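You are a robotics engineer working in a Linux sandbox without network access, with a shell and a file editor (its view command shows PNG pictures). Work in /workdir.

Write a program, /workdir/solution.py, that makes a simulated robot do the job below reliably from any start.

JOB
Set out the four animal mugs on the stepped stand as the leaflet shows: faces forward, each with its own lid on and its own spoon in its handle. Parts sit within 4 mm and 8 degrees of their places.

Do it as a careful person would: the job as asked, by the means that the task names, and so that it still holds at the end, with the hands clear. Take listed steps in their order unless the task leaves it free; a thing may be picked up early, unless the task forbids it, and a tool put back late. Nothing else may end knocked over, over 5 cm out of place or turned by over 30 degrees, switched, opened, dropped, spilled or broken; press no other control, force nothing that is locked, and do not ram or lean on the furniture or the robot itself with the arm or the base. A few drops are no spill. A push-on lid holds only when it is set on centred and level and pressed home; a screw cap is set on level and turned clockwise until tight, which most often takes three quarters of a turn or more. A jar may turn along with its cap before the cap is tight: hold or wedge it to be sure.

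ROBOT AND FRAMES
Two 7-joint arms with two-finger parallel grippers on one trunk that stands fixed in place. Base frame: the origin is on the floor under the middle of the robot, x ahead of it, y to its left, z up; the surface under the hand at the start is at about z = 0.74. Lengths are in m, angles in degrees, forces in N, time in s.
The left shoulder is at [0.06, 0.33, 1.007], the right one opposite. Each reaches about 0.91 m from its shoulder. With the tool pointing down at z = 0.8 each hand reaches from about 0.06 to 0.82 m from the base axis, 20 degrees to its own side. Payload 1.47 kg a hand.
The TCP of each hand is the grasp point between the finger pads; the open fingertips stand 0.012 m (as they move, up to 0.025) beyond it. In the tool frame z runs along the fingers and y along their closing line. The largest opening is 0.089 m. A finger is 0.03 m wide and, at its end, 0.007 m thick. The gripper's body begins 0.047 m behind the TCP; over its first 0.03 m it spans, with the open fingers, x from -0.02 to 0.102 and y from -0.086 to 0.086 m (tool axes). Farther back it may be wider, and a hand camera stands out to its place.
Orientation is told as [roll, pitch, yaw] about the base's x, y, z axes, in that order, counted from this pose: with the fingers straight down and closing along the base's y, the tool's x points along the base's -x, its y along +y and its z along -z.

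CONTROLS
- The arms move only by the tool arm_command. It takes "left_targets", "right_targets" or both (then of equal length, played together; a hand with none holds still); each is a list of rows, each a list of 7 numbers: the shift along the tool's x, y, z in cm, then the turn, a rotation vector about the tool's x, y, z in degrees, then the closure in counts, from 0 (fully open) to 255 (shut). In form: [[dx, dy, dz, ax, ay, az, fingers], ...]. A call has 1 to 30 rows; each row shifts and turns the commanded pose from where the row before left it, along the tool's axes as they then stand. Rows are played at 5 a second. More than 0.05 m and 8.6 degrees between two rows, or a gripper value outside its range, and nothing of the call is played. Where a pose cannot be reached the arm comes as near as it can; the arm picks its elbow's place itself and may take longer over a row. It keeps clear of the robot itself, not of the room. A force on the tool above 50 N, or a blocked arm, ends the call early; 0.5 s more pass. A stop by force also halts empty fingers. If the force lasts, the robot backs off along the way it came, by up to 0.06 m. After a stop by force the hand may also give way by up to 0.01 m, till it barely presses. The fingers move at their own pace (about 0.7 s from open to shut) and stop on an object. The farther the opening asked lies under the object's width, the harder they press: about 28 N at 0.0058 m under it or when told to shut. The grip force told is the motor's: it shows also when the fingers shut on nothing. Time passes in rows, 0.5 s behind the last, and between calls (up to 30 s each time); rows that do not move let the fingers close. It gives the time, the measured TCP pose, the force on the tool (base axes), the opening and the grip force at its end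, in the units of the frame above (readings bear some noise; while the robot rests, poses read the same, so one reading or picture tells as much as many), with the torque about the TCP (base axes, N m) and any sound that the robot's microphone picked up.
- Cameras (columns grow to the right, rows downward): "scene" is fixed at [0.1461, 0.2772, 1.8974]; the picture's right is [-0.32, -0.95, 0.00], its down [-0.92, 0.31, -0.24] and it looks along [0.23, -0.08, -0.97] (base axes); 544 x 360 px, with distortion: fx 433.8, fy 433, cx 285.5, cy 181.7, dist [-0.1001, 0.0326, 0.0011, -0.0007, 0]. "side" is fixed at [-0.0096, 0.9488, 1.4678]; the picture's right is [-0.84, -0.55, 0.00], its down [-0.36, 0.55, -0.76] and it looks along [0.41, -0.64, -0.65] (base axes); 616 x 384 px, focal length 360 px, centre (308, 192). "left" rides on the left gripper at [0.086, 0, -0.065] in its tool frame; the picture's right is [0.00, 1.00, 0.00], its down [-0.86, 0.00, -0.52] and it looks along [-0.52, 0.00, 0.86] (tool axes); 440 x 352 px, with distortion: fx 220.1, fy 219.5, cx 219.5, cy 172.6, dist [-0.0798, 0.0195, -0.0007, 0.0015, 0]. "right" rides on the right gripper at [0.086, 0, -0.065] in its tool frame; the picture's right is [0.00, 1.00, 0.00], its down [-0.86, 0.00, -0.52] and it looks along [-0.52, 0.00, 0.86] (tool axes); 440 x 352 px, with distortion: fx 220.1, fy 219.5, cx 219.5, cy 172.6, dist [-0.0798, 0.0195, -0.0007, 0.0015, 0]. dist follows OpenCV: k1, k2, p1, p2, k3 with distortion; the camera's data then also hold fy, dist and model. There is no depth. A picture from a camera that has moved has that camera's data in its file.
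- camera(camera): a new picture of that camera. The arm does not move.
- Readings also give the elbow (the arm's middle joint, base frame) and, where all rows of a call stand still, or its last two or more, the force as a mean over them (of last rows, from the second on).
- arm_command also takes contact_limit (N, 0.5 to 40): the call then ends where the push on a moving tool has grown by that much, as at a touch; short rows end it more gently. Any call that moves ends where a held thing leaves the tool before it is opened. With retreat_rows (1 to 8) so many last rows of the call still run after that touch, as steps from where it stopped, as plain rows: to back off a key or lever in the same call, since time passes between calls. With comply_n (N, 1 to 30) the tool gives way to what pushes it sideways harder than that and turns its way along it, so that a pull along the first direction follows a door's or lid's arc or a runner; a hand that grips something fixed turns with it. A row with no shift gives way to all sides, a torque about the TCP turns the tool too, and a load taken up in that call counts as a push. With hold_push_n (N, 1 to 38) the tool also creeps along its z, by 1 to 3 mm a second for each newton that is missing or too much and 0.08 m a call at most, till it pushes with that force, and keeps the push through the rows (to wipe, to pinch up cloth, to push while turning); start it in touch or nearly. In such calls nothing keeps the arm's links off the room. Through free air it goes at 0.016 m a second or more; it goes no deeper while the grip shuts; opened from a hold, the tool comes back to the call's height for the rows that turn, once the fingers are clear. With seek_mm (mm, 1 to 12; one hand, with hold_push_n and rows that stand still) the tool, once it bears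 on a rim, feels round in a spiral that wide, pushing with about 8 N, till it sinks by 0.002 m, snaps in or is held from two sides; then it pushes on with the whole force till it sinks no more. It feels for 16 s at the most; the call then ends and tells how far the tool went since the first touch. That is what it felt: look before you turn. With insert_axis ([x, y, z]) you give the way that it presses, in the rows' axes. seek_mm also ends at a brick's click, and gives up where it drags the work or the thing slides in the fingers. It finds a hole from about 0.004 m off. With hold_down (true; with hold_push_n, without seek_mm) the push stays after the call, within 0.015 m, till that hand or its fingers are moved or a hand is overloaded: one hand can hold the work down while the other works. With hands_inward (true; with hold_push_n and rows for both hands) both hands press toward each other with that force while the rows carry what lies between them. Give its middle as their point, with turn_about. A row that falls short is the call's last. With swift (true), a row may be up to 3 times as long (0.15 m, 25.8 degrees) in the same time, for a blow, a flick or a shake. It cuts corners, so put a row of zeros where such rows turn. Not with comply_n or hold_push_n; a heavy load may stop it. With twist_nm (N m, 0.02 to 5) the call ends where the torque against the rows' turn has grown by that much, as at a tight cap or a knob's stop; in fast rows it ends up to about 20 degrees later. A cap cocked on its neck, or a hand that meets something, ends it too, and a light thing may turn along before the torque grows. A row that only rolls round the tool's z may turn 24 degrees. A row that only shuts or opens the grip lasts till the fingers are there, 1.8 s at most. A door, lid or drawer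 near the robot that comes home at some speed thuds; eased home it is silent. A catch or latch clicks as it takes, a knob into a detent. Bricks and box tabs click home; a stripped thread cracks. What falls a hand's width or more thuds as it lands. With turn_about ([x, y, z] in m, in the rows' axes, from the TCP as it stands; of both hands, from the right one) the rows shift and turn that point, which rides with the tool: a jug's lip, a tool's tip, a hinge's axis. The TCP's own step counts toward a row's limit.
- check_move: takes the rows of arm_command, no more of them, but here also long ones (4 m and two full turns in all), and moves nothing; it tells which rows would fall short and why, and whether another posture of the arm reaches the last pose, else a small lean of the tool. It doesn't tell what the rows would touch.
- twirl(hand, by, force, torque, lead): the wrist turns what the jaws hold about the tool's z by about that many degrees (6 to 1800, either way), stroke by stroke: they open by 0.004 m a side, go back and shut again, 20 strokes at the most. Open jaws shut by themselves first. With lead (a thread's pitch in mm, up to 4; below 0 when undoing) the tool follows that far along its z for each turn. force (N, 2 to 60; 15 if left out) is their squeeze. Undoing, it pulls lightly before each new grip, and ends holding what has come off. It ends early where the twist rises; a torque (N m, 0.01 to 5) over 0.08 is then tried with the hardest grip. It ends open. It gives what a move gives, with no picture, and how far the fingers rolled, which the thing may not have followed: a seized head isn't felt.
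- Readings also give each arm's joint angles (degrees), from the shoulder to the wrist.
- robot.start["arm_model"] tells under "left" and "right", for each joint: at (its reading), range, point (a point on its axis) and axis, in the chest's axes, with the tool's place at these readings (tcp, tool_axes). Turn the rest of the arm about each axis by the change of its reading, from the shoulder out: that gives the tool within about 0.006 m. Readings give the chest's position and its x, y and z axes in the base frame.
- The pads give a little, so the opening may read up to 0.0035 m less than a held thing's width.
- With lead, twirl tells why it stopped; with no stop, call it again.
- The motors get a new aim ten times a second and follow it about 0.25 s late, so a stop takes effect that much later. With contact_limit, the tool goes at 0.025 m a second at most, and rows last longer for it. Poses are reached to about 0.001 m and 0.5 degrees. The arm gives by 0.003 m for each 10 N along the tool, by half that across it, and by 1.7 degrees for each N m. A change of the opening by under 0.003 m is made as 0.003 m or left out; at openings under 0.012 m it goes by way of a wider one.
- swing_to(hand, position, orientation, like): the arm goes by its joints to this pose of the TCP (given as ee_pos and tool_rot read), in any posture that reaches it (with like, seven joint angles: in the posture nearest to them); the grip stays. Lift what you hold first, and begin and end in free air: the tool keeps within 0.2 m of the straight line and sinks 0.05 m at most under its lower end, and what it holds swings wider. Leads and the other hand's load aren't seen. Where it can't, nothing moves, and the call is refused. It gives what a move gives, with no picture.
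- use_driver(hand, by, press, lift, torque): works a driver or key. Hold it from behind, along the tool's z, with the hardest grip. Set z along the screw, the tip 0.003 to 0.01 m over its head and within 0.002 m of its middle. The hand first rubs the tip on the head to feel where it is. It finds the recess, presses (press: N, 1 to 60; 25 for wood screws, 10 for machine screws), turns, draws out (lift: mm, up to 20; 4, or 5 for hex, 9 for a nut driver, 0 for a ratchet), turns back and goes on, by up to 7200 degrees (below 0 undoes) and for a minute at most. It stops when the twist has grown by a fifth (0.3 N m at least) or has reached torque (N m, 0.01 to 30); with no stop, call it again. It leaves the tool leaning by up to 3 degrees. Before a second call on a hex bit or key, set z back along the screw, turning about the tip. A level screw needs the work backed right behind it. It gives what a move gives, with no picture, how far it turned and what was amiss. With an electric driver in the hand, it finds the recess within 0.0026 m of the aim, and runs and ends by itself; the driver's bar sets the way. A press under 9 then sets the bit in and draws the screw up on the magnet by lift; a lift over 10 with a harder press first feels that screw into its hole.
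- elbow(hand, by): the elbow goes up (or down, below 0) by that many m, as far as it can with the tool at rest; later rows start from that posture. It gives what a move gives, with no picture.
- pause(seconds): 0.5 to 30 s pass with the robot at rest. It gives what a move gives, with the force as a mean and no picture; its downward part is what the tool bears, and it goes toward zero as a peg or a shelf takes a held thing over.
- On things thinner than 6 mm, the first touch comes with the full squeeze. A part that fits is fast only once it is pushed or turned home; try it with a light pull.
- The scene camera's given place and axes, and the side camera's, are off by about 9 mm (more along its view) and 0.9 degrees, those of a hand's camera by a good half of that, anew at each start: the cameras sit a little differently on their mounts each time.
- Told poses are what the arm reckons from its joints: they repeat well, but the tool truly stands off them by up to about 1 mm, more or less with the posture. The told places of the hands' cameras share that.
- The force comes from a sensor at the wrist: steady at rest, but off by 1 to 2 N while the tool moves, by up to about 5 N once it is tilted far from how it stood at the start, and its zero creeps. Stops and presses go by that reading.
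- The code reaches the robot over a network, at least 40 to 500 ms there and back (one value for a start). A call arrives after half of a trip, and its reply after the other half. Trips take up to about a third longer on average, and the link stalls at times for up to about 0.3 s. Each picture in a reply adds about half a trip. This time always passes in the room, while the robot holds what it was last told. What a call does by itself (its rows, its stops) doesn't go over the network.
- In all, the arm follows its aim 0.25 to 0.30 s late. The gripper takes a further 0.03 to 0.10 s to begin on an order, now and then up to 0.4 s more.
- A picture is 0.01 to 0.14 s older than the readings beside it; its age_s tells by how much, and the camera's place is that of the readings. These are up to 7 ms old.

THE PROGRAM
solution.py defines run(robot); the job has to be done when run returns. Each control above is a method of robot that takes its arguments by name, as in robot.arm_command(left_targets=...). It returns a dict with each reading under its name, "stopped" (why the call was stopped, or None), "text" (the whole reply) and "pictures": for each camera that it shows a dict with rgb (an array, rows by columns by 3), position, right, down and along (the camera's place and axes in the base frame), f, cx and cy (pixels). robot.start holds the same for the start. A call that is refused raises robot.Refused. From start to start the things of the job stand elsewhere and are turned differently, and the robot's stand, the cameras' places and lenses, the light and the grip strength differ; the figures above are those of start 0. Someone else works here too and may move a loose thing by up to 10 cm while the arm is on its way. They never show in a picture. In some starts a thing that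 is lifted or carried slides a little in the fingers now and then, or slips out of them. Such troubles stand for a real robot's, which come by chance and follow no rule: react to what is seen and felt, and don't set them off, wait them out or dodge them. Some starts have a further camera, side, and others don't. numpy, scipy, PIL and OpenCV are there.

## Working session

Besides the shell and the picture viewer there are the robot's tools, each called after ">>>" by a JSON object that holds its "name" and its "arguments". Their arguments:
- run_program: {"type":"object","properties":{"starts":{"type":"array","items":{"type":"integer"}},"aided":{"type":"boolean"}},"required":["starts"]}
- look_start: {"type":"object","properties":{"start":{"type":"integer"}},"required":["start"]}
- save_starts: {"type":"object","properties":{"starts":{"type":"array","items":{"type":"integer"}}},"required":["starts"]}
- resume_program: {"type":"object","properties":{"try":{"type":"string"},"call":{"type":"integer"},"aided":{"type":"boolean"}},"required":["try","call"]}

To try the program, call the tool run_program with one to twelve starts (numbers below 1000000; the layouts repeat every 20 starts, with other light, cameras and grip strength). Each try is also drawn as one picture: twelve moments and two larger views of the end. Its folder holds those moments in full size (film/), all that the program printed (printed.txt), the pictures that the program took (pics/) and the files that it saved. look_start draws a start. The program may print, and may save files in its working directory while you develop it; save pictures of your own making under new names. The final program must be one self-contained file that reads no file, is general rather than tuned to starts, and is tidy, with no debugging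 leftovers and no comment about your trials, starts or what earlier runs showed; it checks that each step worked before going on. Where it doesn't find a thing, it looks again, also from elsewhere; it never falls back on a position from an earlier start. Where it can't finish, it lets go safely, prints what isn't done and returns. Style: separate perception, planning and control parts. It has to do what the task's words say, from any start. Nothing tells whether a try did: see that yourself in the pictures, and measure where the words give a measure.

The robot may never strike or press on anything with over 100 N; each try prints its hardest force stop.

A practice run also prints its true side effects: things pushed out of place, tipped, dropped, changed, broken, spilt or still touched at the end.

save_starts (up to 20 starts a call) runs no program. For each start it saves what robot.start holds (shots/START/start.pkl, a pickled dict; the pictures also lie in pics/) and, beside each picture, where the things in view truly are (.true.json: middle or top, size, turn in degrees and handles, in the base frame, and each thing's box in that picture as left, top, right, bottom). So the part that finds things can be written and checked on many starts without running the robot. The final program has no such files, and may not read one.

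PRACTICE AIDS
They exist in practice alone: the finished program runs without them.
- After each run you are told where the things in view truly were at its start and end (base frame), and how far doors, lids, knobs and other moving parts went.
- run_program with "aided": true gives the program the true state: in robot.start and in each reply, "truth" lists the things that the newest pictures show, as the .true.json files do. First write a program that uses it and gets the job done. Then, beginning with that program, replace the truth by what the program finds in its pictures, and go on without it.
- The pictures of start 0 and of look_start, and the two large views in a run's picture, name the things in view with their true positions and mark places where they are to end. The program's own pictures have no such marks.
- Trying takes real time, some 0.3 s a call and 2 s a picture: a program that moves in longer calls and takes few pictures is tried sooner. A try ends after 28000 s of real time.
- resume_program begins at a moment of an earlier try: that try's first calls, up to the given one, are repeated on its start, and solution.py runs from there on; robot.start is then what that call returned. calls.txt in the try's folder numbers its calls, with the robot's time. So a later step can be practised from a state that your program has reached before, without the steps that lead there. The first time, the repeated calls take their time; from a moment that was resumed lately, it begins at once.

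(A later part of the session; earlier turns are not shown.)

View /workdir/v/x.png

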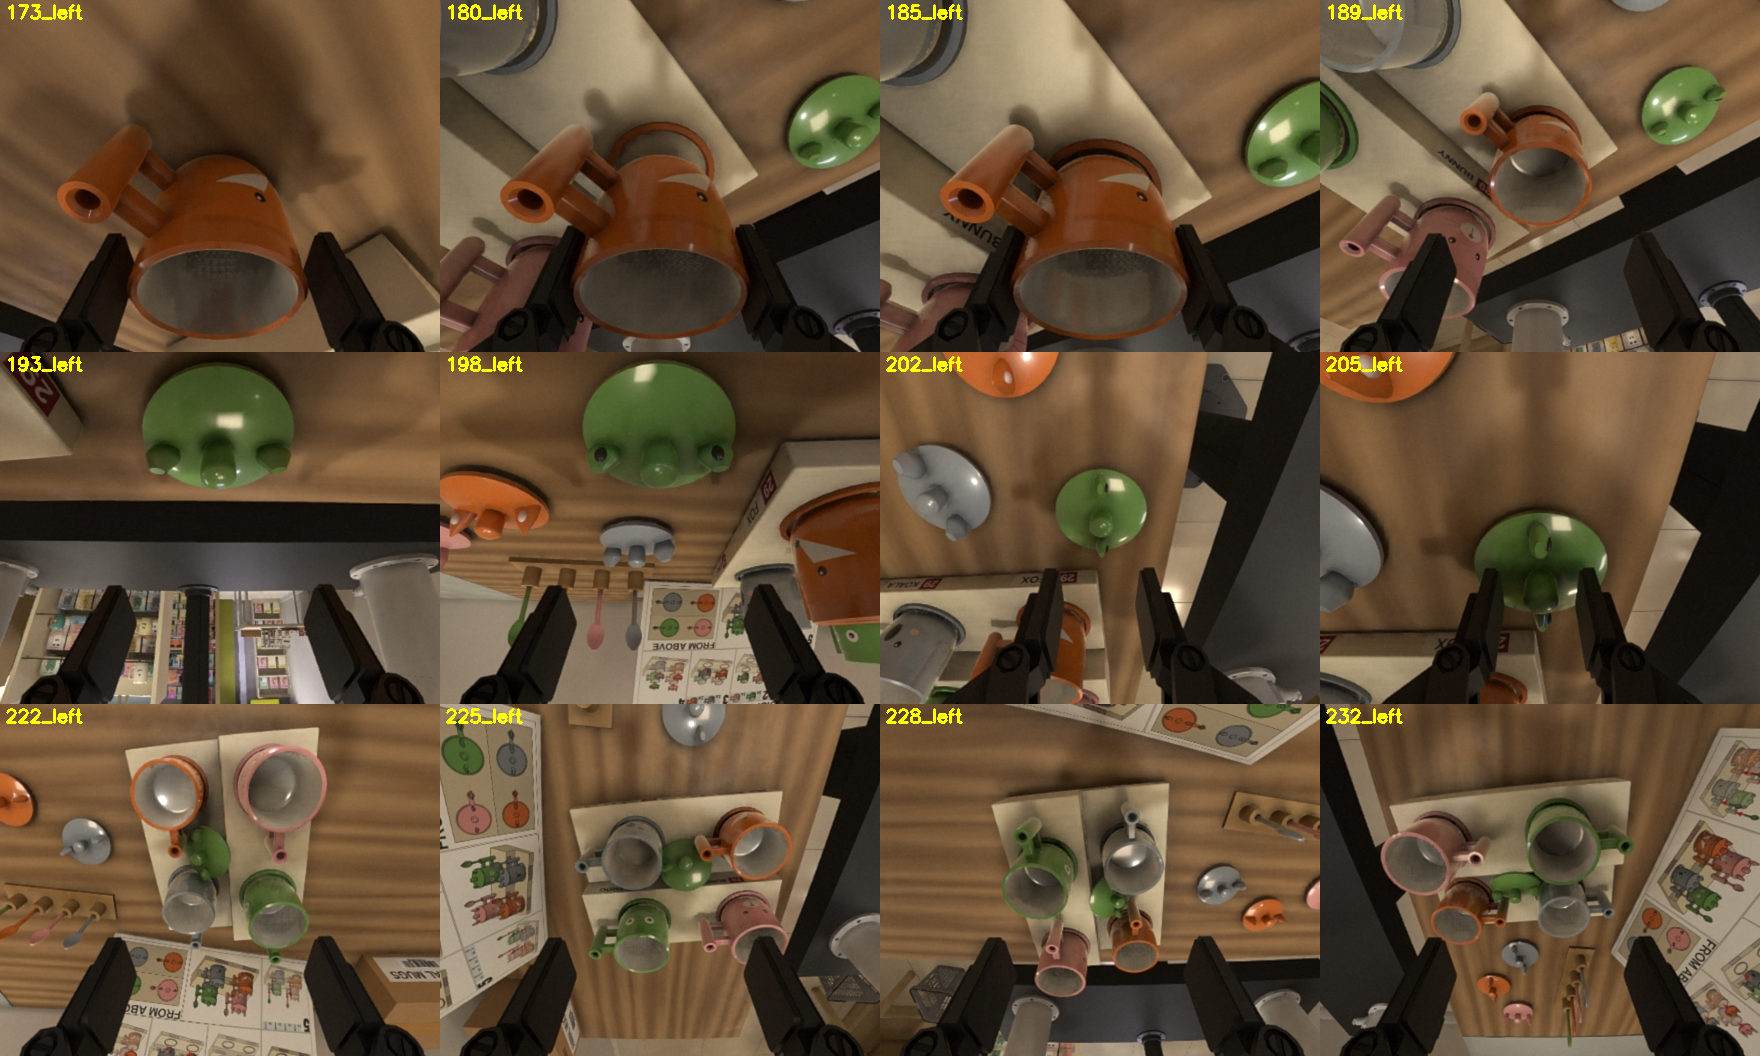

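```bash
cd /workdir; cat src/a_geometry.py
```

```text
"""Set out four animal mugs, with their lids and spoons, on the stepped stand.

Parts: geometry (poses, shapes, the display), perception (models fitted to the
hand cameras' pictures), planning (reach, clearance, grasps), control (the
hands) and the job that ties them together. Units are metres and radians.
"""
import collections
import contextlib
import functools
import itertools
from dataclasses import dataclass, field

import cv2
import numpy as np
from scipy.ndimage import gaussian_filter1d
from scipy.optimize import linear_sum_assignment
from scipy.spatial import ConvexHull
from scipy.spatial.transform import Rotation

# =============================================================================
# Geometry
# =============================================================================

DEG = np.pi / 180
UP = np.array([0.0, 0.0, 1.0])


def shift(x=0.0, y=0.0, z=0.0):
    pose = np.eye(4)
    pose[:3, 3] = x, y, z
    return pose


def turn(x=0.0, y=0.0, z=0.0):
    """The pose that turns by the given rotation vector."""
    pose = np.eye(4)
    pose[:3, :3] = cv2.Rodrigues(np.array([x, y, z], float))[0]
    return pose


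def upright(x, y, z, yaw):
    return shift(x, y, z) @ turn(z=yaw)


def nudge(step):
    """The pose of a six-vector: shift, then rotation vector."""
    return shift(*step[:3]) @ turn(*step[3:])


def inverse(pose):
    return np.linalg.inv(pose)


def carry(pose, points):
    """Points given in the frame of a pose (or of a stack of poses), in its parent frame."""
    return points @ np.swapaxes(pose[..., :3, :3], -1, -2) + (
        pose[..., None, :3, 3] if np.ndim(points) > 1 else pose[..., :3, 3])


def rotvec_of(pose):
    return Rotation.from_matrix(pose[..., :3, :3]).as_rotvec()


def yaw_of(pose):
    return np.arctan2(pose[1, 0] - pose[0, 1], pose[0, 0] + pose[1, 1])


def tilt_of(pose):
    return np.arccos(np.clip(pose[2, 2], -1, 1))


def apart(a, b):
    """Distance and angle between two poses."""
    between = inverse(a) @ b
    return np.linalg.norm(between[:3, 3]), np.linalg.norm(rotvec_of(between))


def level_error(goal, pose, arm=0.0):
    """How far a pose is off a goal sideways, at its origin or at the end of an arm along its x."""
    points = np.array([[0, 0, 0], [arm, 0, 0]])
    return np.linalg.norm((carry(inverse(goal) @ pose, points) - points)[:, :2], axis=1).max()


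def blend(a, b, fractions):
    """Poses on the straight way from a to b."""
    axis = rotvec_of(inverse(a) @ b)
    return np.array([shift(*(f * (b - a)[:3, 3])) @ a @ turn(*(f * axis)) for f in fractions])


def wrap(angle):
    return (angle + np.pi) % (2 * np.pi) - np.pi


def unit(vectors):
    return vectors / np.maximum(np.linalg.norm(vectors, axis=-1, keepdims=True), 1e-12)


def grid(*axes):
    return np.stack(np.meshgrid(*axes, indexing="ij"), -1).reshape(-1, len(axes))


def circle(x, y, z, radius, count):
    angles = np.arange(count) * 2 * np.pi / count
    return np.c_[x + radius * np.cos(angles), y + radius * np.sin(angles), np.full(count, z)]


# A part's frame has its origin under its middle, x to the viewer's right (where
# the handle is) and its face toward -y. The stand's frame is laid out alike.
TABLE = 0.74
PART_KINDS = ("mug", "lid", "spoon")
ANIMALS = ("frog", "bunny", "koala", "fox")  # in the leaflet's order: upper step first
LOW_STEP, HIGH_STEP = 0.024, 0.062
RINGS = {"bunny": (-0.095, 0.060, HIGH_STEP), "frog": (0.060, 0.060, HIGH_STEP),
         "fox": (-0.095, -0.055, LOW_STEP), "koala": (0.060, -0.055, LOW_STEP)}
RING_RADII = (0.036, 0.0425)
STAND_HALF, RISER = (0.1498, 0.1148), 0.0052  # the riser is where the upper step begins
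STEP_EDGES = (0.0225, 0.0606)  # the heights at which the steps' bevelled edges show
MUG_HEIGHT, MUG_RADIUS, MUG_BORE = 0.072, 0.037, 0.033
TUBE_X, TUBE_TOP, TUBE_RADIUS, TUBE_BORE = 0.064, 0.068, 0.0085, 0.0042
LID_RADIUS, LID_EDGE, LID_SEAT = 0.039, 0.0107, 0.065
KNOB_RADIUS, KNOB_TOP = 0.0085, 0.037
PLUG_RADIUS, PLUG_HEIGHT = 0.030, 0.007  # the pale part of a lid that goes into the mug
SPOON_LENGTH, SPOON_SEAT, SPOON_LEAN = 0.110, 0.020, 1.7 * DEG  # it leans so in the block
SOCKET_FLOOR, SOCKET_TOP, SOCKETS = 0.008, 0.036, (-0.078, -0.026, 0.026, 0.078)
LEAFLET_SIZE, LEAFLET_LEAN = (0.42, 0.305), 29.8 * DEG
CARTON_SIZE = (0.26, 0.17, 0.12)
NEAT = 0.5  # the share of the allowed error up to which a part is left as it is


def lid_on_edge(tilt):
    """The pose of a lid that rests on its rim with its top tilted toward y, its middle above the origin."""
    return shift(z=LID_RADIUS * np.sin(tilt) + 0.0018 * abs(np.cos(tilt))) @ turn(x=-tilt) @ shift(z=-0.009)


# While a part lies fallen over, a thing of another kind stands in for it. That thing's frame is level, with y from
# the part's foot to its top. FALLEN gives the part's own kind, and its pose in that frame.
LID_LAID = lid_on_edge(142 * DEG)  # it rests on its rim and its knob
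SPOON_LAID = shift(0, -SPOON_LENGTH / 2, 0.0035) @ turn(x=-90 * DEG)
MUG_LAID = shift(0, -MUG_HEIGHT / 2, MUG_RADIUS) @ turn(x=-90 * DEG)
MUG_ROLL = np.arcsin((MUG_RADIUS - TUBE_RADIUS) / TUBE_X)  # it rolls until it rests on its handle
FALLEN = {"lying spoon": ("spoon", SPOON_LAID), "face-up mug": ("mug", MUG_LAID @ turn(z=MUG_ROLL)),
          "face-down mug": ("mug", MUG_LAID @ turn(z=np.pi - MUG_ROLL)), "upturned lid": ("lid", LID_LAID)}


def slab(x, y, z, rounding=0.0, frame=np.eye(4)):
    """A solid over the given spans whose upright edges are rounded."""
    spans = np.array([x, y, z], float)
    return frame @ shift(*spans.mean(1)), np.diff(spans)[:, 0] / 2, rounding


def drum(radius, z, x=0.0):
    return slab((x - radius, x + radius), (-radius, radius), z, radius)


SOLIDS = {
    "mug": [drum(MUG_RADIUS, (0, MUG_HEIGHT)),
            slab((0.03, TUBE_X + TUBE_RADIUS), (-TUBE_RADIUS, TUBE_RADIUS), (0.01, TUBE_TOP), 0.008)],
    "lid": [drum(LID_RADIUS, (0.006, 0.015)), drum(KNOB_RADIUS, (0, KNOB_TOP)),
            slab((0.02, 0.04), (-0.005, 0.005), (0.012, 0.042), 0.004),
            slab((-0.04, -0.02), (-0.005, 0.005), (0.012, 0.042), 0.004)],
    "spoon": [drum(0.0035, (0, 0.08)), slab((-0.012, 0.012), (-0.004, 0.004), (0.075, SPOON_LENGTH))],
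    "stand": [slab((-0.15, 0.15), (-0.115, 0.115), (0, LOW_STEP)),
              slab((-0.15, 0.15), (0.005, 0.115), (0, HIGH_STEP))],
    "block": [slab((-0.105, 0.105), (-0.028, 0.028), (0, 0.014)),
              slab((-0.09, 0.09), (-0.012, 0.012), (0, SOCKET_TOP), 0.012)],
    "leaflet": [slab((-0.215, 0.215), (-0.005, 0.2), (0, LEAFLET_SIZE[1]), 0, turn(x=-LEAFLET_LEAN))],
    "carton": [slab((-0.135, 0.135), (0, CARTON_SIZE[1]), (0, CARTON_SIZE[2]))],
    "arm base": [drum(0.075, (-0.27, -0.06)), drum(0.12, (-0.06, 0.3))],
}
SOLIDS.update({kind: [(laid @ frame, half, rounding) for frame, half, rounding in SOLIDS[sort]]
               for kind, (sort, laid) in FALLEN.items()})


def clearance(points, things, table=True):
    """For each set of points (the last but one axis), its distance from the things and the table."""
    gap = np.minimum(points[..., 2] - TABLE if table else np.ones(points.shape[:-1]), 0.06)
    for thing in things:
        for frame, half, rounding in SOLIDS[thing.kind]:
            pose = thing.pose @ frame
            near = ((points - pose[:3, 3]) ** 2).sum(-1) < (np.linalg.norm(half) + 0.06) ** 2
            over = np.abs((points[near] - pose[:3, 3]) @ pose[:3, :3]) - half
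            flat = over[:, :2] + rounding
            flat = np.linalg.norm(np.maximum(flat, 0), axis=1) + np.minimum(flat.max(1), 0) - rounding
            both = np.c_[flat, over[:, 2]]
            gap[near] = np.minimum(gap[near], np.linalg.norm(np.maximum(both, 0), axis=1)
                                   + np.minimum(both.max(1), 0))
    return gap.min(-1)


@dataclass(eq=False)
class Thing:
    kind: str
    animal: str = None
    pose: np.ndarray = None  # None while its place is unknown

    @property
    def sort(self):
        """Its kind, whether it stands or lies."""
        return FALLEN[self.kind][0] if self.kind in FALLEN else self.kind

    def __str__(self):
        return f"{self.animal} {self.kind}" if self.animal else self.kind


class World:
    """What is known of the things on the table."""

    def __init__(self, shoulders):
        self.shoulders = np.array(shoulders)
        self.parts = [Thing(kind, animal) for kind in PART_KINDS for animal in ANIMALS]
        self.stand, self.block = Thing("stand"), Thing("block")
        self.leaflet, self.carton = Thing("leaflet"), Thing("carton")
        self.things = self.parts + [self.stand, self.block, self.leaflet, self.carton]
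        self.things += [Thing(kind, animal) for kind in FALLEN for animal in ANIMALS]
        self.things += [Thing("arm base", pose=shift(*shoulder)) for shoulder in shoulders]
        self.first_spots = []  # where the things stood at first

    def part(self, kind, animal):
        return next(t for t in self.things if (t.kind, t.animal) == (kind, animal))

    def known(self, without=()):
        return [t for t in self.things if t.pose is not None and t not in without]

    def missing(self):
        """The things whose place is unknown. A part's is known if it stands or lies somewhere."""
        found = {(t.sort, t.animal) for t in self.known()}
        return [t for t in self.things if (t.sort, t.animal) not in found]

    def spots(self):
        return [t.pose[:2, 3] for t in self.known() if t.kind != "arm base"]

    def stand_in(self, part):
        """The thing that stands in for a part that has fallen over."""
        return next(t for t in self.known() if (t.sort, t.animal) == (part.kind, part.animal))

    def base_of(self, part):
        """The thing that a part is set on."""
        return self.stand if part.kind == "mug" else self.part("mug", part.animal)

    def goal_of(self, part):
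        seat = {"mug": RINGS[part.animal], "lid": (0, 0, LID_SEAT), "spoon": (TUBE_X, 0, SPOON_SEAT)}
        return self.base_of(part).pose @ shift(*seat[part.kind])

    def misfit(self, part):
        """How far a part is from its place, as a share of what is allowed; a mug's handle counts too."""
        if part.pose is None or self.base_of(part).pose is None:
            return np.inf
        goal = self.goal_of(part)
        off = np.hypot(level_error(goal, part.pose, TUBE_X * (part.kind == "mug")), (part.pose - goal)[2, 3])
        return max(off / 0.004, abs(yaw_of(inverse(goal) @ part.pose)) / (8 * DEG))

    def support(self, part, pose):
        """The thing on or in which a part at a pose rests; None for the table."""
        for thing in self.known([part]):
            if thing.kind in ("mug", "block", "stand") and thing.kind != part.kind and clearance(
                    pose[None, :3, 3], [thing], table=False) < 0.006:
                return thing
        return None

    def on_display(self, thing):
        """Whether a thing rests on the stand, or on a mug that does."""
        holder = self.support(thing, thing.pose) if thing.animal else None
        return holder is not None and (holder is self.stand or self.on_display(holder))

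    def riders(self, thing):
        return [p for p in self.parts if p.pose is not None and self.support(p, p.pose) is thing]

    def empty_handles(self):
        """The poses that a spoon would have in the handles that hold none."""
        return [mug.pose @ shift(TUBE_X, 0, SPOON_SEAT) for mug in self.known()
                if mug.kind == "mug" and all(rider.kind != "spoon" for rider in self.riders(mug))]

    def empty_sockets(self):
        """The poses that a spoon would have in the block's sockets that hold none."""
        seats = [self.block.pose @ shift(x, 0, SOCKET_FLOOR) for x in SOCKETS if self.block.pose is not None]
        return [seat for seat in seats if all(apart(seat, spoon.pose)[0] > 0.02 for spoon in self.riders(self.block))]

    def move(self, thing, pose):
        """Corrects the pose of a thing, together with what rests on it."""
        for rider in self.riders(thing):
            self.move(rider, pose @ inverse(thing.pose) @ rider.pose)
        thing.pose = pose


class Setback(Exception):
    """A step did not work out; the job looks again and makes a new plan."""


class Refusal(Setback):
    """The robot refused a move, so nothing moved."""


class Astray(Setback):
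    """A thing does not seem to be where it was believed to be; it is to be sought near there, or near a pose."""

    def __init__(self, thing, near=None):
        super().__init__(f"the {thing} is not where it was")
        self.thing, self.spot = thing, (thing.pose if near is None else near)[:2, 3]


# The hand. FINGERS_DOWN is the tool's orientation at roll, pitch and yaw zero.
FINGERS_DOWN = np.diag([-1.0, 1.0, -1.0, 1.0])
CAMERA_TILT = 31.1 * DEG
CAMERA_ON_TOOL = shift(0.086, 0, -0.065) @ turn(y=-CAMERA_TILT) @ turn(z=90 * DEG)
WIDE_OPEN = 0.0889
ARM_REACH = 0.8  # over the table, from a shoulder


def tip_reach(opening):
    """How far the fingertips stand beyond the TCP; they swing out as they close."""
    return np.sqrt(0.055 ** 2 - (0.035465 - (WIDE_OPEN - opening) / 2) ** 2) - 0.030039


# A finger's cross-section: outward from its pad and along the tool from its tip.
FINGER_OUTLINE = [(0, 0), (0.007, 0), (0, -0.012), (0.008, -0.012), (0, -0.024), (0.011, -0.024), (0, -0.037),
                  (0.014, -0.035), (0.023, -0.043), (0.032, -0.051), (0.042, -0.059), (0.042, -0.075),
                  (0.016, -0.055)]


def finger_points(opening, side, section=FINGER_OUTLINE):
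    return np.array([(x, side * (opening / 2 + y), tip_reach(opening) + z)
                     for y, z in section for x in (-0.015, -0.005, 0.005, 0.015)])
```

```bash
cd /workdir; sed -n 1,430p src/b_perception.py
```

```text
# =============================================================================
# Perception
# =============================================================================

def ramp(values, low, high):
    return np.clip((values - low) / (high - low), 0, 1)


def sample(image, pixels):
    """The image's values at an array of rows of pixel positions; zero outside it."""
    return cv2.remap(image, pixels.astype(np.float32), None, cv2.INTER_LINEAR)


class Camera:
    """What a hand camera's pictures share: how it sits on its mount, and its colour cast."""

    def __init__(self):
        self.mount = np.eye(4)
        self.calibrated = False
        self.wood = None  # the table's chroma


class View:
    """A picture without lens distortion, with maps of its tints and edges."""
    BORDER = 16

    def __init__(self, camera, picture, tool, opening):
        self.camera = camera
        self.told = shift(*picture["position"])
        axes = np.array([picture["right"], picture["down"], picture["along"]]).T
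        self.told[:3, :3] = Rotation.from_matrix(axes).as_matrix()
        self.focal = picture["f"]
        self.centre = np.array([picture["cx"], picture["cy"]]) + self.BORDER
        lens = [[picture["f"], 0, picture["cx"]], [0, picture.get("fy", picture["f"]), picture["cy"]], [0, 0, 1]]
        self.lens = np.array([[self.focal, 0, self.centre[0]], [0, self.focal, self.centre[1]], [0, 0, 1]])
        rows, columns = picture["rgb"].shape[:2]
        u, v = cv2.initUndistortRectifyMap(np.array(lens), np.array(picture.get("dist", np.zeros(5))), None, self.lens,
                                           (columns + 2 * self.BORDER, rows + 2 * self.BORDER), cv2.CV_32FC1)
        self.rgb = cv2.remap(picture["rgb"].astype(np.float32), u, v, cv2.INTER_CUBIC,
                             borderMode=cv2.BORDER_REPLICATE).clip(0, 255)
        framed = (u > 2) & (u < columns - 3) & (v > 2) & (v < 0.915 * rows)
        self.free = (framed & ~self.fingers(tool, opening)).astype(np.float32)
        self.legible = self.free * ramp(self.rgb.max(2), 254, 244).clip(0.03, 1)  # clipped colours mislead
        self.tints = self.find_tints()
        self.grain = self.find_grain()

    @property
    def pose(self):
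        return self.told @ self.camera.mount

    def pixels(self, seen):
        """Where points given in the camera's frame show."""
        return self.centre + self.focal * seen[..., :2] / np.maximum(seen[..., 2:], 1e-3)

    def project(self, points):
        return self.pixels(carry(inverse(self.pose), points))

    def level(self, height):
        """The homography from x and y on a level plane to the picture."""
        return self.lens @ (inverse(self.pose) @ shift(z=height))[:3, [0, 1, 3]]

    def cover(self, clouds, margin=0):
        """Mask of the picture within the hulls of clouds of points in the camera's frame."""
        mask = np.zeros(self.rgb.shape[:2], np.uint8)
        for seen in clouds:
            if (seen[:, 2] > 0.005).any():
                hull = cv2.convexHull(self.pixels(seen).clip(-4000, 4000).round().astype(np.int32))
                cv2.fillConvexPoly(mask, hull, 1)
        return cv2.dilate(mask, cv2.getStructuringElement(cv2.MORPH_ELLIPSE, (2 * margin + 1,) * 2)) > 0

    def silhouette(self, things, margin=0):
        return self.cover([carry(inverse(self.pose) @ thing.pose, piece.points)
                           for thing in things for piece in shape_of(thing.kind, thing.animal).pieces], margin)

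    def fingers(self, tool, opening):
        to_camera = inverse(self.pose) @ tool
        links = [finger_points(opening, side, outline) for side in (-1, 1)
                 for outline in (FINGER_OUTLINE[:8], FINGER_OUTLINE[6:])]
        return self.cover([carry(to_camera, link) for link in links], 4 if self.camera.calibrated else 18)

    def find_tints(self):
        """How much each pixel looks like each glaze, pale or wooden, judged against the table's colour."""
        logs = np.log(cv2.GaussianBlur(self.rgb, (0, 0), 0.8) + 4)
        chroma = logs[..., :2] - logs[..., 1:]
        if self.camera.wood is None:
            on_table = self.project(grid(np.arange(0.25, 0.7, 0.01), np.arange(-0.3, 0.75, 0.01), [TABLE]))[None]
            found = sample(chroma, on_table)[sample(self.legible, on_table) > 0.9]
            found = found[found.sum(1) > np.percentile(found.sum(1), 40)]
            found = found[::1 + len(found) // 600]
            alike = np.linalg.norm(found[:, None] - found, axis=2) < 0.05
            self.camera.wood = found[alike[np.argmax(alike.sum(1))]].mean(0)
        chroma -= self.camera.wood - (0.24, 0.32)  # now zero for white
        warm, red = chroma @ np.float32([0.6, 0.8]), chroma @ np.float32([0.8, -0.6])
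        lit = ramp(self.rgb.max(2), 18, 36)
        pale = ramp(warm, 0.30, 0.16) * ramp(np.abs(red), 0.16, 0.08) * lit
        return {"frog": ramp(-red, 0.12, 0.3) * lit, "fox": ramp(warm, 0.53, 0.68) * ramp(red, -0.1, 0) * lit,
                "bunny": ramp(red, 0.08, 0.17) * ramp(warm, 0.5, 0.38) * lit,
                "koala": pale * ramp(warm, 0.14, 0.02), "pale": pale,
                "wood": ramp(np.abs(warm - 0.4), 0.22, 0.14) * ramp(np.abs(red), 0.14, 0.08) * lit}

    def find_grain(self):
        """The direction of the edges as a double-angle vector, whose length tells how clear they are."""
        smooth = cv2.GaussianBlur(self.rgb, (0, 0), 0.8)
        scale = 8 * (cv2.GaussianBlur(smooth, (0, 0), 2) + 20)
        du, dv = cv2.Sobel(smooth, -1, 1, 0) / scale, cv2.Sobel(smooth, -1, 0, 1) / scale
        tensor = cv2.GaussianBlur(np.dstack([(du * du).sum(2), (dv * dv).sum(2), (du * dv).sum(2)]), (0, 0), 0.9)
        uu, vv, uv = np.moveaxis(tensor, 2, 0)
        return np.dstack([uu - vv, 2 * uv]) * (self.free / (uu + vv + 0.06 ** 2))[..., None]

    def edges(self, pixels, normals, reach):
        """How far along each normal the nearest clear edge lies, and how clear it is."""
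        steps = np.arange(-reach - 3, reach + 3.1, 0.5)
        profile = sample(self.rgb, pixels[:, None] + steps[:, None] * normals[:, None])
        slope = 2 * gaussian_filter1d(profile, 1.4, axis=1, order=1) / (profile.mean(1, keepdims=True) + 20)
        slope, steps = np.linalg.norm(slope, axis=2)[:, 4:-4], steps[4:-4]
        left, middle, right = slope[:, :-2], slope[:, 1:-1], slope[:, 2:]
        peaks = middle * ((middle >= left) & (middle > right))
        best = np.arange(len(pixels)), np.argmax(peaks * np.exp(-(steps[1:-1] / reach) ** 2), axis=1)
        bend = np.minimum(left - 2 * middle + right, -1e-9)[best]
        return steps[1:-1][best[1]] + (0.25 * (left - right)[best] / bend).clip(-0.5, 0.5), peaks[best]


# --- Models of the things, and their outlines in a view ----------------------

class Piece:
    """A convex piece of a thing's shape."""

    def __init__(self, *clouds):
        self.points = np.vstack(clouds)
        self.planes = np.unique(ConvexHull(self.points).equations.round(5), axis=0)
        self.centre = (self.points.min(0) + self.points.max(0)) / 2
        self.radius = np.linalg.norm(self.points - self.centre, axis=1).max()

    def hides(self, points, eye, slack):
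        """Which points lie behind or in this piece, made smaller by `slack`, as seen from the eye."""
        hidden = np.linalg.norm(np.cross(unit(points - eye), self.centre - eye), axis=1) < self.radius - slack
        if hidden.any():
            start = points[hidden] @ self.planes[:, :3].T + self.planes[:, 3] + slack
            end = self.planes[:, :3] @ eye + self.planes[:, 3] + slack
            crossing = start / np.where(start == end, 1e-12, start - end)
            enters = np.where(start > 0, np.where(end > 0, np.inf, crossing), 0).max(1)
            hidden[hidden] = enters < np.where(end > 0, crossing, 1).min(1, where=start <= 0, initial=1)
        return hidden


@dataclass
class Shape:
    pieces: list
    creases: list = field(default_factory=list)  # closed loops that show as edges inside the silhouette
    up: np.ndarray = field(default_factory=lambda: UP)  # the side from which the creases show


def lathe(*levels, x=0.0):
    """A round piece from pairs of height and radius."""
    return Piece(*[circle(x, 0, z, r, 48 if r > 0.02 else 20) for z, r in levels])


def loft(levels, side=1):
    """A piece from level ellipses, in millimetres: height, middle's x, half width and half depth."""
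    return Piece(*[(circle(0, 0, 0, 1, 16) * (a, b, 1) + (side * x, 0, z)) / 1000 for z, x, a, b in levels])


def box(x, y, z, frame=np.eye(4)):
    return Piece(carry(frame, grid(x, y, z)))


def rectangle(x, y, z):
    return grid(x, y, [z])[[0, 1, 3, 2]]


EARS = {
    "bunny": [(14, 27.7, 5.1, 2.3), (22.3, 29.1, 6.2, 3.5), (28.2, 29.7, 6.8, 3.7), (37.5, 31.2, 4, 2.2),
              (43.6, 32.4, 2, 1.1)],
    "frog": [(12.8, 27.9, 6.9, 3.1), (19.6, 28.2, 9.3, 5), (24.8, 28.6, 6.6, 3.6), (28.8, 29.5, 3.6, 2)],
    "fox": [(12.8, 27, 11.1, 5.3), (24.6, 28.6, 7.4, 3.6), (35.1, 31.3, 1, 0.4)],
    "koala": [(13.2, 28.3, 8.1, 4), (21.5, 28.8, 11.2, 6.1), (28.7, 29, 8.7, 4.2), (33.9, 30.2, 4.8, 2.7)],
}
SPOON_BOWL = [(72, 0, 3.3, 2), (81, 0, 9, 3.8), (90, 0, 11.7, 3.8), (101, 0, 9.3, 3), (109.3, 0, 3.2, 1)]


@functools.lru_cache(maxsize=None)
def shape_of(kind, animal):
    if kind == "mug":
        return Shape([lathe((0, 0.032), (0.010, 0.036), (0.03, 0.0378), (MUG_HEIGHT, MUG_RADIUS)),
                      lathe((0.0105, TUBE_RADIUS), (TUBE_TOP, TUBE_RADIUS), x=TUBE_X)],
                     [circle(0, 0, MUG_HEIGHT, MUG_RADIUS, 48), circle(0, 0, MUG_HEIGHT, MUG_BORE, 48),
                      circle(TUBE_X, 0, TUBE_TOP, TUBE_RADIUS, 20), circle(TUBE_X, 0, 0.0658, TUBE_BORE, 20)])
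    if kind == "body":
        return Shape(shape_of("mug", animal).pieces[:1])
    if kind == "handle":
        return Shape(shape_of("mug", animal).pieces[1:], shape_of("mug", animal).creases[2:])
    if kind == "mouth":
        return Shape([lathe((TUBE_TOP - 0.002, TUBE_RADIUS), (TUBE_TOP, TUBE_RADIUS), x=TUBE_X)],
                     shape_of("mug", animal).creases[3:])
    if kind == "filled handle":
        handle, spoon = shape_of("handle", animal), shape_of("spoon", animal)
        return Shape(handle.pieces + [Piece(piece.points + (TUBE_X, 0, SPOON_SEAT)) for piece in spoon.pieces],
                     handle.creases)
    if kind == "lid":
        return Shape([lathe((LID_EDGE - 0.0005, LID_RADIUS), (LID_EDGE, LID_RADIUS), (0.018, 0.012)),
                      lathe((0.016, 0.008), (0.0337, 0.0088), (KNOB_TOP - 0.001, 0.004)),
                      loft(EARS[animal], 1), loft(EARS[animal], -1)])
    if kind == "spoon":
        return Shape([lathe((0, 0.0032), (0.075, 0.0033)), loft(SPOON_BOWL)])
    if kind == "upturned lid":  # without the ears, which may lie at any side
        plug, knob = lathe((0, PLUG_RADIUS), (PLUG_HEIGHT, PLUG_RADIUS)), shape_of("lid", animal).pieces[1]
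        plate = lathe((PLUG_HEIGHT, LID_RADIUS), (LID_EDGE, LID_RADIUS), (0.018, 0.012))
        return Shape([Piece(carry(LID_LAID, piece.points)) for piece in (plug, plate, knob)])
    if kind in FALLEN:
        sort, laid = FALLEN[kind]
        return Shape([Piece(carry(laid, piece.points)) for piece in shape_of(sort, animal).pieces],
                     [carry(laid, loop) for loop in shape_of(sort, animal).creases], laid[:3, 2])
    if kind == "stand":
        (x, y), (low, high) = STAND_HALF, STEP_EDGES
        return Shape([box((-x, x), (-y, 0.01), (0, low)), box((-x, x), (RISER, y), (0, high))],
                     [rectangle((-x, x), (-y, y), low), rectangle((-x, x), (RISER, y), high)]
                     + [circle(u, v, z + 0.0003, r, 48) for u, v, z in RINGS.values() for r in RING_RADII])
    if kind == "block":
        return Shape([box((-0.1045, 0.1045), (-0.0275, 0.0275), (0, SOCKET_FLOOR))]
                     + [lathe((0.007, 0.012), (SOCKET_TOP, 0.012), x=x) for x in SOCKETS],
                     [circle(x, 0, SOCKET_TOP, r, 20) for x in SOCKETS for r in (0.005, 0.012)])
    if kind == "leaflet":
        width, height = LEAFLET_SIZE
        return Shape([box((-width / 2, width / 2), (0, 0.002), (0, height), turn(x=-LEAFLET_LEAN))])
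    if kind == "carton":
        width, depth, height = CARTON_SIZE
        return Shape([box((-width / 2, width / 2), (0, depth), (0, height))])
    return Shape([])


def hidden_by(things, points, eye, slack):
    """Which of the points the things hide from the eye."""
    hidden = np.zeros(len(points), bool)
    for thing in things:
        pieces = shape_of(thing.kind, thing.animal).pieces
        if thing.animal and not (
                np.linalg.norm(np.cross(unit(points - eye), thing.pose[:3, 3] - eye), axis=1) < 0.12).any():
            continue
        to_thing = inverse(thing.pose)
        local, local_eye = carry(to_thing, points), carry(to_thing, eye)
        for piece in pieces:
            hidden |= piece.hides(local, local_eye, slack)
    return hidden


def outline(view, thing, others=(), spacing=2.5):
    """Points (in the thing's frame) on the edges that it shows in a view, and their normals in the picture."""
    shape, to_camera = shape_of(thing.kind, thing.animal), inverse(view.pose) @ thing.pose
    loops = list(shape.creases)
    for piece in shape.pieces:
        pixels = view.pixels(carry(to_camera, piece.points)).astype(np.float32)
        loops.append(piece.points[cv2.convexHull(pixels, returnPoints=False)[:, 0]])
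    starts, ends = np.vstack(loops), np.vstack([np.roll(loop, -1, 0) for loop in loops])
    seen = carry(to_camera, np.stack([starts, ends]))
    ways = np.diff(view.pixels(seen), axis=0)[0] * (seen[..., 2].min(0) > 0.03)[:, None]
    travelled = np.r_[0, np.cumsum(np.linalg.norm(ways, axis=1))]
    spacing *= 1 if thing.animal else 2
    at = np.interp(np.arange(spacing / 2, travelled[-1], spacing), travelled, np.arange(len(travelled)))
    index = at.astype(int)
    points = starts[index] + (at - index)[:, None] * (ends - starts)[index]
    normals = unit(ways[index]) @ [[0, -1], [1, 0]]
    good = np.zeros(len(points), bool)
    if len(points):
        good = sample(view.free, view.pixels(carry(to_camera, points))[None])[0] > 0.99
    if good.any():
        creased = index[good, None] < sum(map(len, shape.creases))
        placed, eye = carry(thing.pose, points[good] + 0.0025 * shape.up * creased), view.pose[:3, 3]
        good[good] = ~(hidden_by([thing], placed, eye, 0.0003)
                       | hidden_by([t for t in others if t is not thing], placed, eye, -0.0005))
    return points[good], normals[good]


# --- Fitting models to edges -------------------------------------------------

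def edge_scores(views, thing, others, offsets):
    """How well the pictures' edges run along the thing's outline, for each shift of the thing."""
    total, count = np.zeros(len(offsets)), 0
    for view in views:
        points, normals = outline(view, thing, others)
        if len(points):
            grain = sample(view.grain, view.project(carry(thing.pose, points) + offsets[:, None]))
            total += (grain * np.c_[normals[:, 0] ** 2 - normals[:, 1] ** 2, 2 * normals.prod(1)]).sum((1, 2))
            count += len(points)
    return total / (count + 20)


def spread(span, step):
    return np.arange(-round(span / step), round(span / step) + 1) * step


def align(views, thing, others, offsets, turns, doubt=np.inf):
    """Shifts the thing by one of the offsets, and turns it by so many degrees, to where it matches best.

    A shift as long as the doubt, and a wide turn where the turns lie around the believed one, have to match better.
    """
    toll = 0.002 if min(turns) < 0 else 0
    start, found = thing.pose, []
    for angle in turns:
        thing.pose = start @ turn(z=angle * DEG)
        scores = edge_scores(views, thing, others, offsets) - 0.035 * np.linalg.norm(offsets, axis=1) / doubt
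        found.append((scores.max() - toll * abs(angle), shift(*offsets[scores.argmax()]) @ thing.pose))
    thing.pose = max(found, key=lambda pair: pair[0])[1]


# How far a pose may be off, as shifts along and turns about the thing's own axes.
STANDING = np.array([0.01, 0.01, 1e-5, 1e-5, 1e-5, 20 * DEG])
PROPPED = np.array([0.01, 0.01, 0.002, 5 * DEG, 1e-5, 20 * DEG])
UNTURNED = np.array([0.002, 0.002, 1e-5, 1e-5, 1e-5, 1e-5])
NUDGED = np.array([0.002, 0.0003, 1e-5, 1e-5, 1e-5, 3 * DEG])
HELD = np.array([0.002, 0.002, 0.004, 1.5 * DEG, 1.5 * DEG, 5 * DEG])
HELD_EDGE_ON = np.array([1e-5, 0.001, 0.003, 1 * DEG, 1e-5, 1e-5])
MOUNT_PLAY = np.array([0.005, 0.005, 0.005, 0.6 * DEG, 0.6 * DEG, 0.6 * DEG])


def fit(views, doubts, others=(), cameras=(), reaches=(2.5, 2, 1.5, 1.5), pivot=np.zeros(3)):
    """Refines the poses of things, and the mounts of the given cameras, on the edges in the views.

    `doubts` tells for each thing how far its pose may be off, as a shift and a turn about the pivot.
    """
    unknowns = list(doubts) + list(cameras)
    anchors = [thing.pose @ shift(*pivot) for thing in doubts] + [camera.mount for camera in cameras]
    stiffness = np.concatenate(list(doubts.values()) + [MOUNT_PLAY] * len(cameras)) ** -2.0
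    state = np.zeros((len(unknowns), 6))
    for reach in reaches:
        matches = []
        for view, thing in itertools.product(views, doubts):
            points, normals = outline(view, thing, others)
            if len(points) > 5:
                pixels = view.project(carry(thing.pose, points))
                offsets, strengths = view.edges(pixels, normals, reach)
                matches.append((view, thing, points, normals, (pixels * normals).sum(1) + offsets,
                                ramp(strengths, 0.02, 0.15)))
        for _ in range(5):
            normal, pull = np.diag(stiffness), -stiffness * state.ravel()
            for view, thing, points, normals, targets, weights in matches:
                to_camera = inverse(view.pose) @ thing.pose
                seen = carry(to_camera, points)
                errors = (view.pixels(seen) * normals).sum(1) - targets
                slopes = np.c_[normals, -(normals * seen[:, :2]).sum(1) / seen[:, 2]] * view.focal / seen[:, 2:]
                own = slopes @ to_camera[:3, :3]
                rates = np.zeros((len(points), len(unknowns), 6))
                rates[:, unknowns.index(thing)] = np.c_[own, np.cross(points - pivot, own)]
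                if view.camera in cameras:
                    rates[:, unknowns.index(view.camera)] = -np.c_[slopes, np.cross(seen, slopes)]
                rates = rates.reshape(len(points), -1)
                weighted = rates.T * weights / (1 + (errors / (0.35 * reach)) ** 2)
                normal += weighted @ rates
                pull -= weighted @ errors
            state += np.linalg.solve(normal, pull).reshape(-1, 6)
            for unknown, anchor, step in zip(unknowns, anchors, state):
                if unknown in cameras:
                    unknown.mount = anchor @ nudge(step)
                else:
                    unknown.pose = anchor @ nudge(step) @ shift(*-pivot)


# --- Finding things by their tints -------------------------------------------

def disc(x, y, z, radius):
    return np.vstack([circle(x, y, z, radius * share, count) for share, count in ((0.35, 5), (0.7, 10), (1, 15))])


def strip(x, y, z):
    """Points on a level patch over the given spans."""
    return grid(*(np.linspace(low, high, 1 + int((high - low) / 0.008)) for low, high in (x, y)), [z])


def terraced(tint, weight, points):
    """A template's group of points that is not level, as level groups."""
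    heights = np.round(points[:, 2] / 0.012) * 0.012
    return [(tint, weight * np.mean(heights == z), np.insert(points[heights == z, :2], 2, z, axis=1))
            for z in np.unique(heights)]


def tint_of(kind, animal):
    """The tint that a part is known by; a thin grey spoon takes on much of the wood's colour."""
    return "pale" if animal == "koala" and kind.endswith("spoon") else animal


def template_of(kind, animal):
    """What a thing looks like: level groups of points, each with a tint and its weight for or against."""
    if kind == "mug":
        return [(animal, 0.5, circle(0, 0, MUG_HEIGHT, 0.035, 32)), (animal, 0.3, circle(0, 0, 0.04, 0.037, 32)),
                (animal, 0.4, circle(TUBE_X, 0, TUBE_TOP, 0.006, 8)), ("pale", 0.4, disc(0, 0, MUG_HEIGHT, 0.024)),
                (animal, -0.4, disc(0, 0, MUG_HEIGHT, 0.024)), (animal, -0.6, circle(0, 0, 0.06, 0.058, 32)[3:-2])]
    if kind in ("face-up mug", "face-down mug"):
        x, _, z = carry(FALLEN[kind][1], np.array([TUBE_X, 0, 0]))
        return [(animal, 0.9, strip((-0.033, 0.033), (-0.033, 0.024), MUG_RADIUS)),
                (animal, 0.4, strip((x, x), (-0.02, 0.028), z)),
                (animal, -0.3, strip((1.4 * x, 1.4 * x), (-0.03, 0.03), z)),
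                (animal, -0.5, strip((-0.9 * x, -0.9 * x), (-0.03, 0.03), MUG_RADIUS)),
                (animal, -0.5, grid(np.arange(-0.03, 0.031, 0.01), (-0.06, 0.06), [MUG_RADIUS]))]
    if kind == "lid":
        return [(animal, 1.0, disc(0, 0, 0.013, 0.033)), (animal, -1.0, circle(0, 0, LID_EDGE, 0.048, 32))]
    if kind == "upturned lid":
        plug, rim, around = (carry(LID_LAID, points) for points in (
            disc(0, 0, 0, 0.024), circle(0, 0, PLUG_HEIGHT, 0.0355, 32), circle(0, 0, PLUG_HEIGHT, 0.05, 32)))
        return [group for tint, weight, points in (("pale", 0.5, plug), (animal, 0.7, rim), (animal, -0.3, plug),
                                                   (animal, -0.5, around), ("pale", -0.2, around))
                for group in terraced(tint, weight, points)]
    tint = tint_of(kind, animal)
    if kind == "lying spoon":
        return [(tint, 0.7, strip((0, 0), (-0.05, 0.02), 0.004)), (tint, 0.6, disc(0, 0.036, 0.004, 0.009)),
                (tint, -0.9, grid((-0.014, 0.014), np.arange(-0.05, 0.02, 0.008), [0.004])),
                (tint, -0.6, circle(0, 0.036, 0.004, 0.026, 16))]
    if kind == "spoon":
        return ([(tint, 0.2, np.array([[0, 0, z]])) for z in (0.045, 0.06, 0.075, 0.087, 0.1)]
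                + [(tint, -0.4, circle(0, 0, z, 0.022, 12)) for z in (0.06, 0.087)])
    if kind == "stand":
        (x, y), (low, high) = STAND_HALF, STEP_EDGES
        around = strip((-x - 0.02, x + 0.02), (-y - 0.02, y + 0.02), 0.04)
        return ([(animal, 0.3, circle(*RINGS[animal], 0.039, 32)) for animal in ANIMALS if animal != "koala"]
                + [("pale", 0.5, strip((-x, x), (0, y), high)), ("pale", 0.5, strip((-x, x), (-y, 0), low)),
                   ("pale", -1.0, around[(np.abs(around[:, :2]) > (x + 0.008, y + 0.008)).any(1)])])
    if kind == "leaflet":
        half, slope = LEAFLET_SIZE[0] / 2, np.tan(LEAFLET_LEAN)
        return ([("pale", 0.25, strip((-half, half), (slope * z,) * 2, z)) for z in (0.006, 0.04, 0.1, 0.16)]
                + [("pale", -0.8, strip((-half, half), (-0.025, -0.008), 0))]
                + [("pale", -0.4, strip(span, (0, 0.02), 0.015))
                   for span in ((-half - 0.03, -half - 0.008), (half + 0.008, half + 0.03))])
    label = 0.1  # the carton's label
    return ([("pale", 0.34, strip((-label, label), (0, 0), z)) for z in (0.02, 0.04, 0.06)]
            + [("pale", -0.7, strip((-label, label), (0.01, 0.05), CARTON_SIZE[2])),
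               ("pale", -0.5, strip((-label, label), (-0.03, -0.01), 0))]
            + [("pale", -0.3, strip((x, x + 0.016), (0, 0), 0.04)) for x in (-0.13, 0.114)])


class Chart:
```

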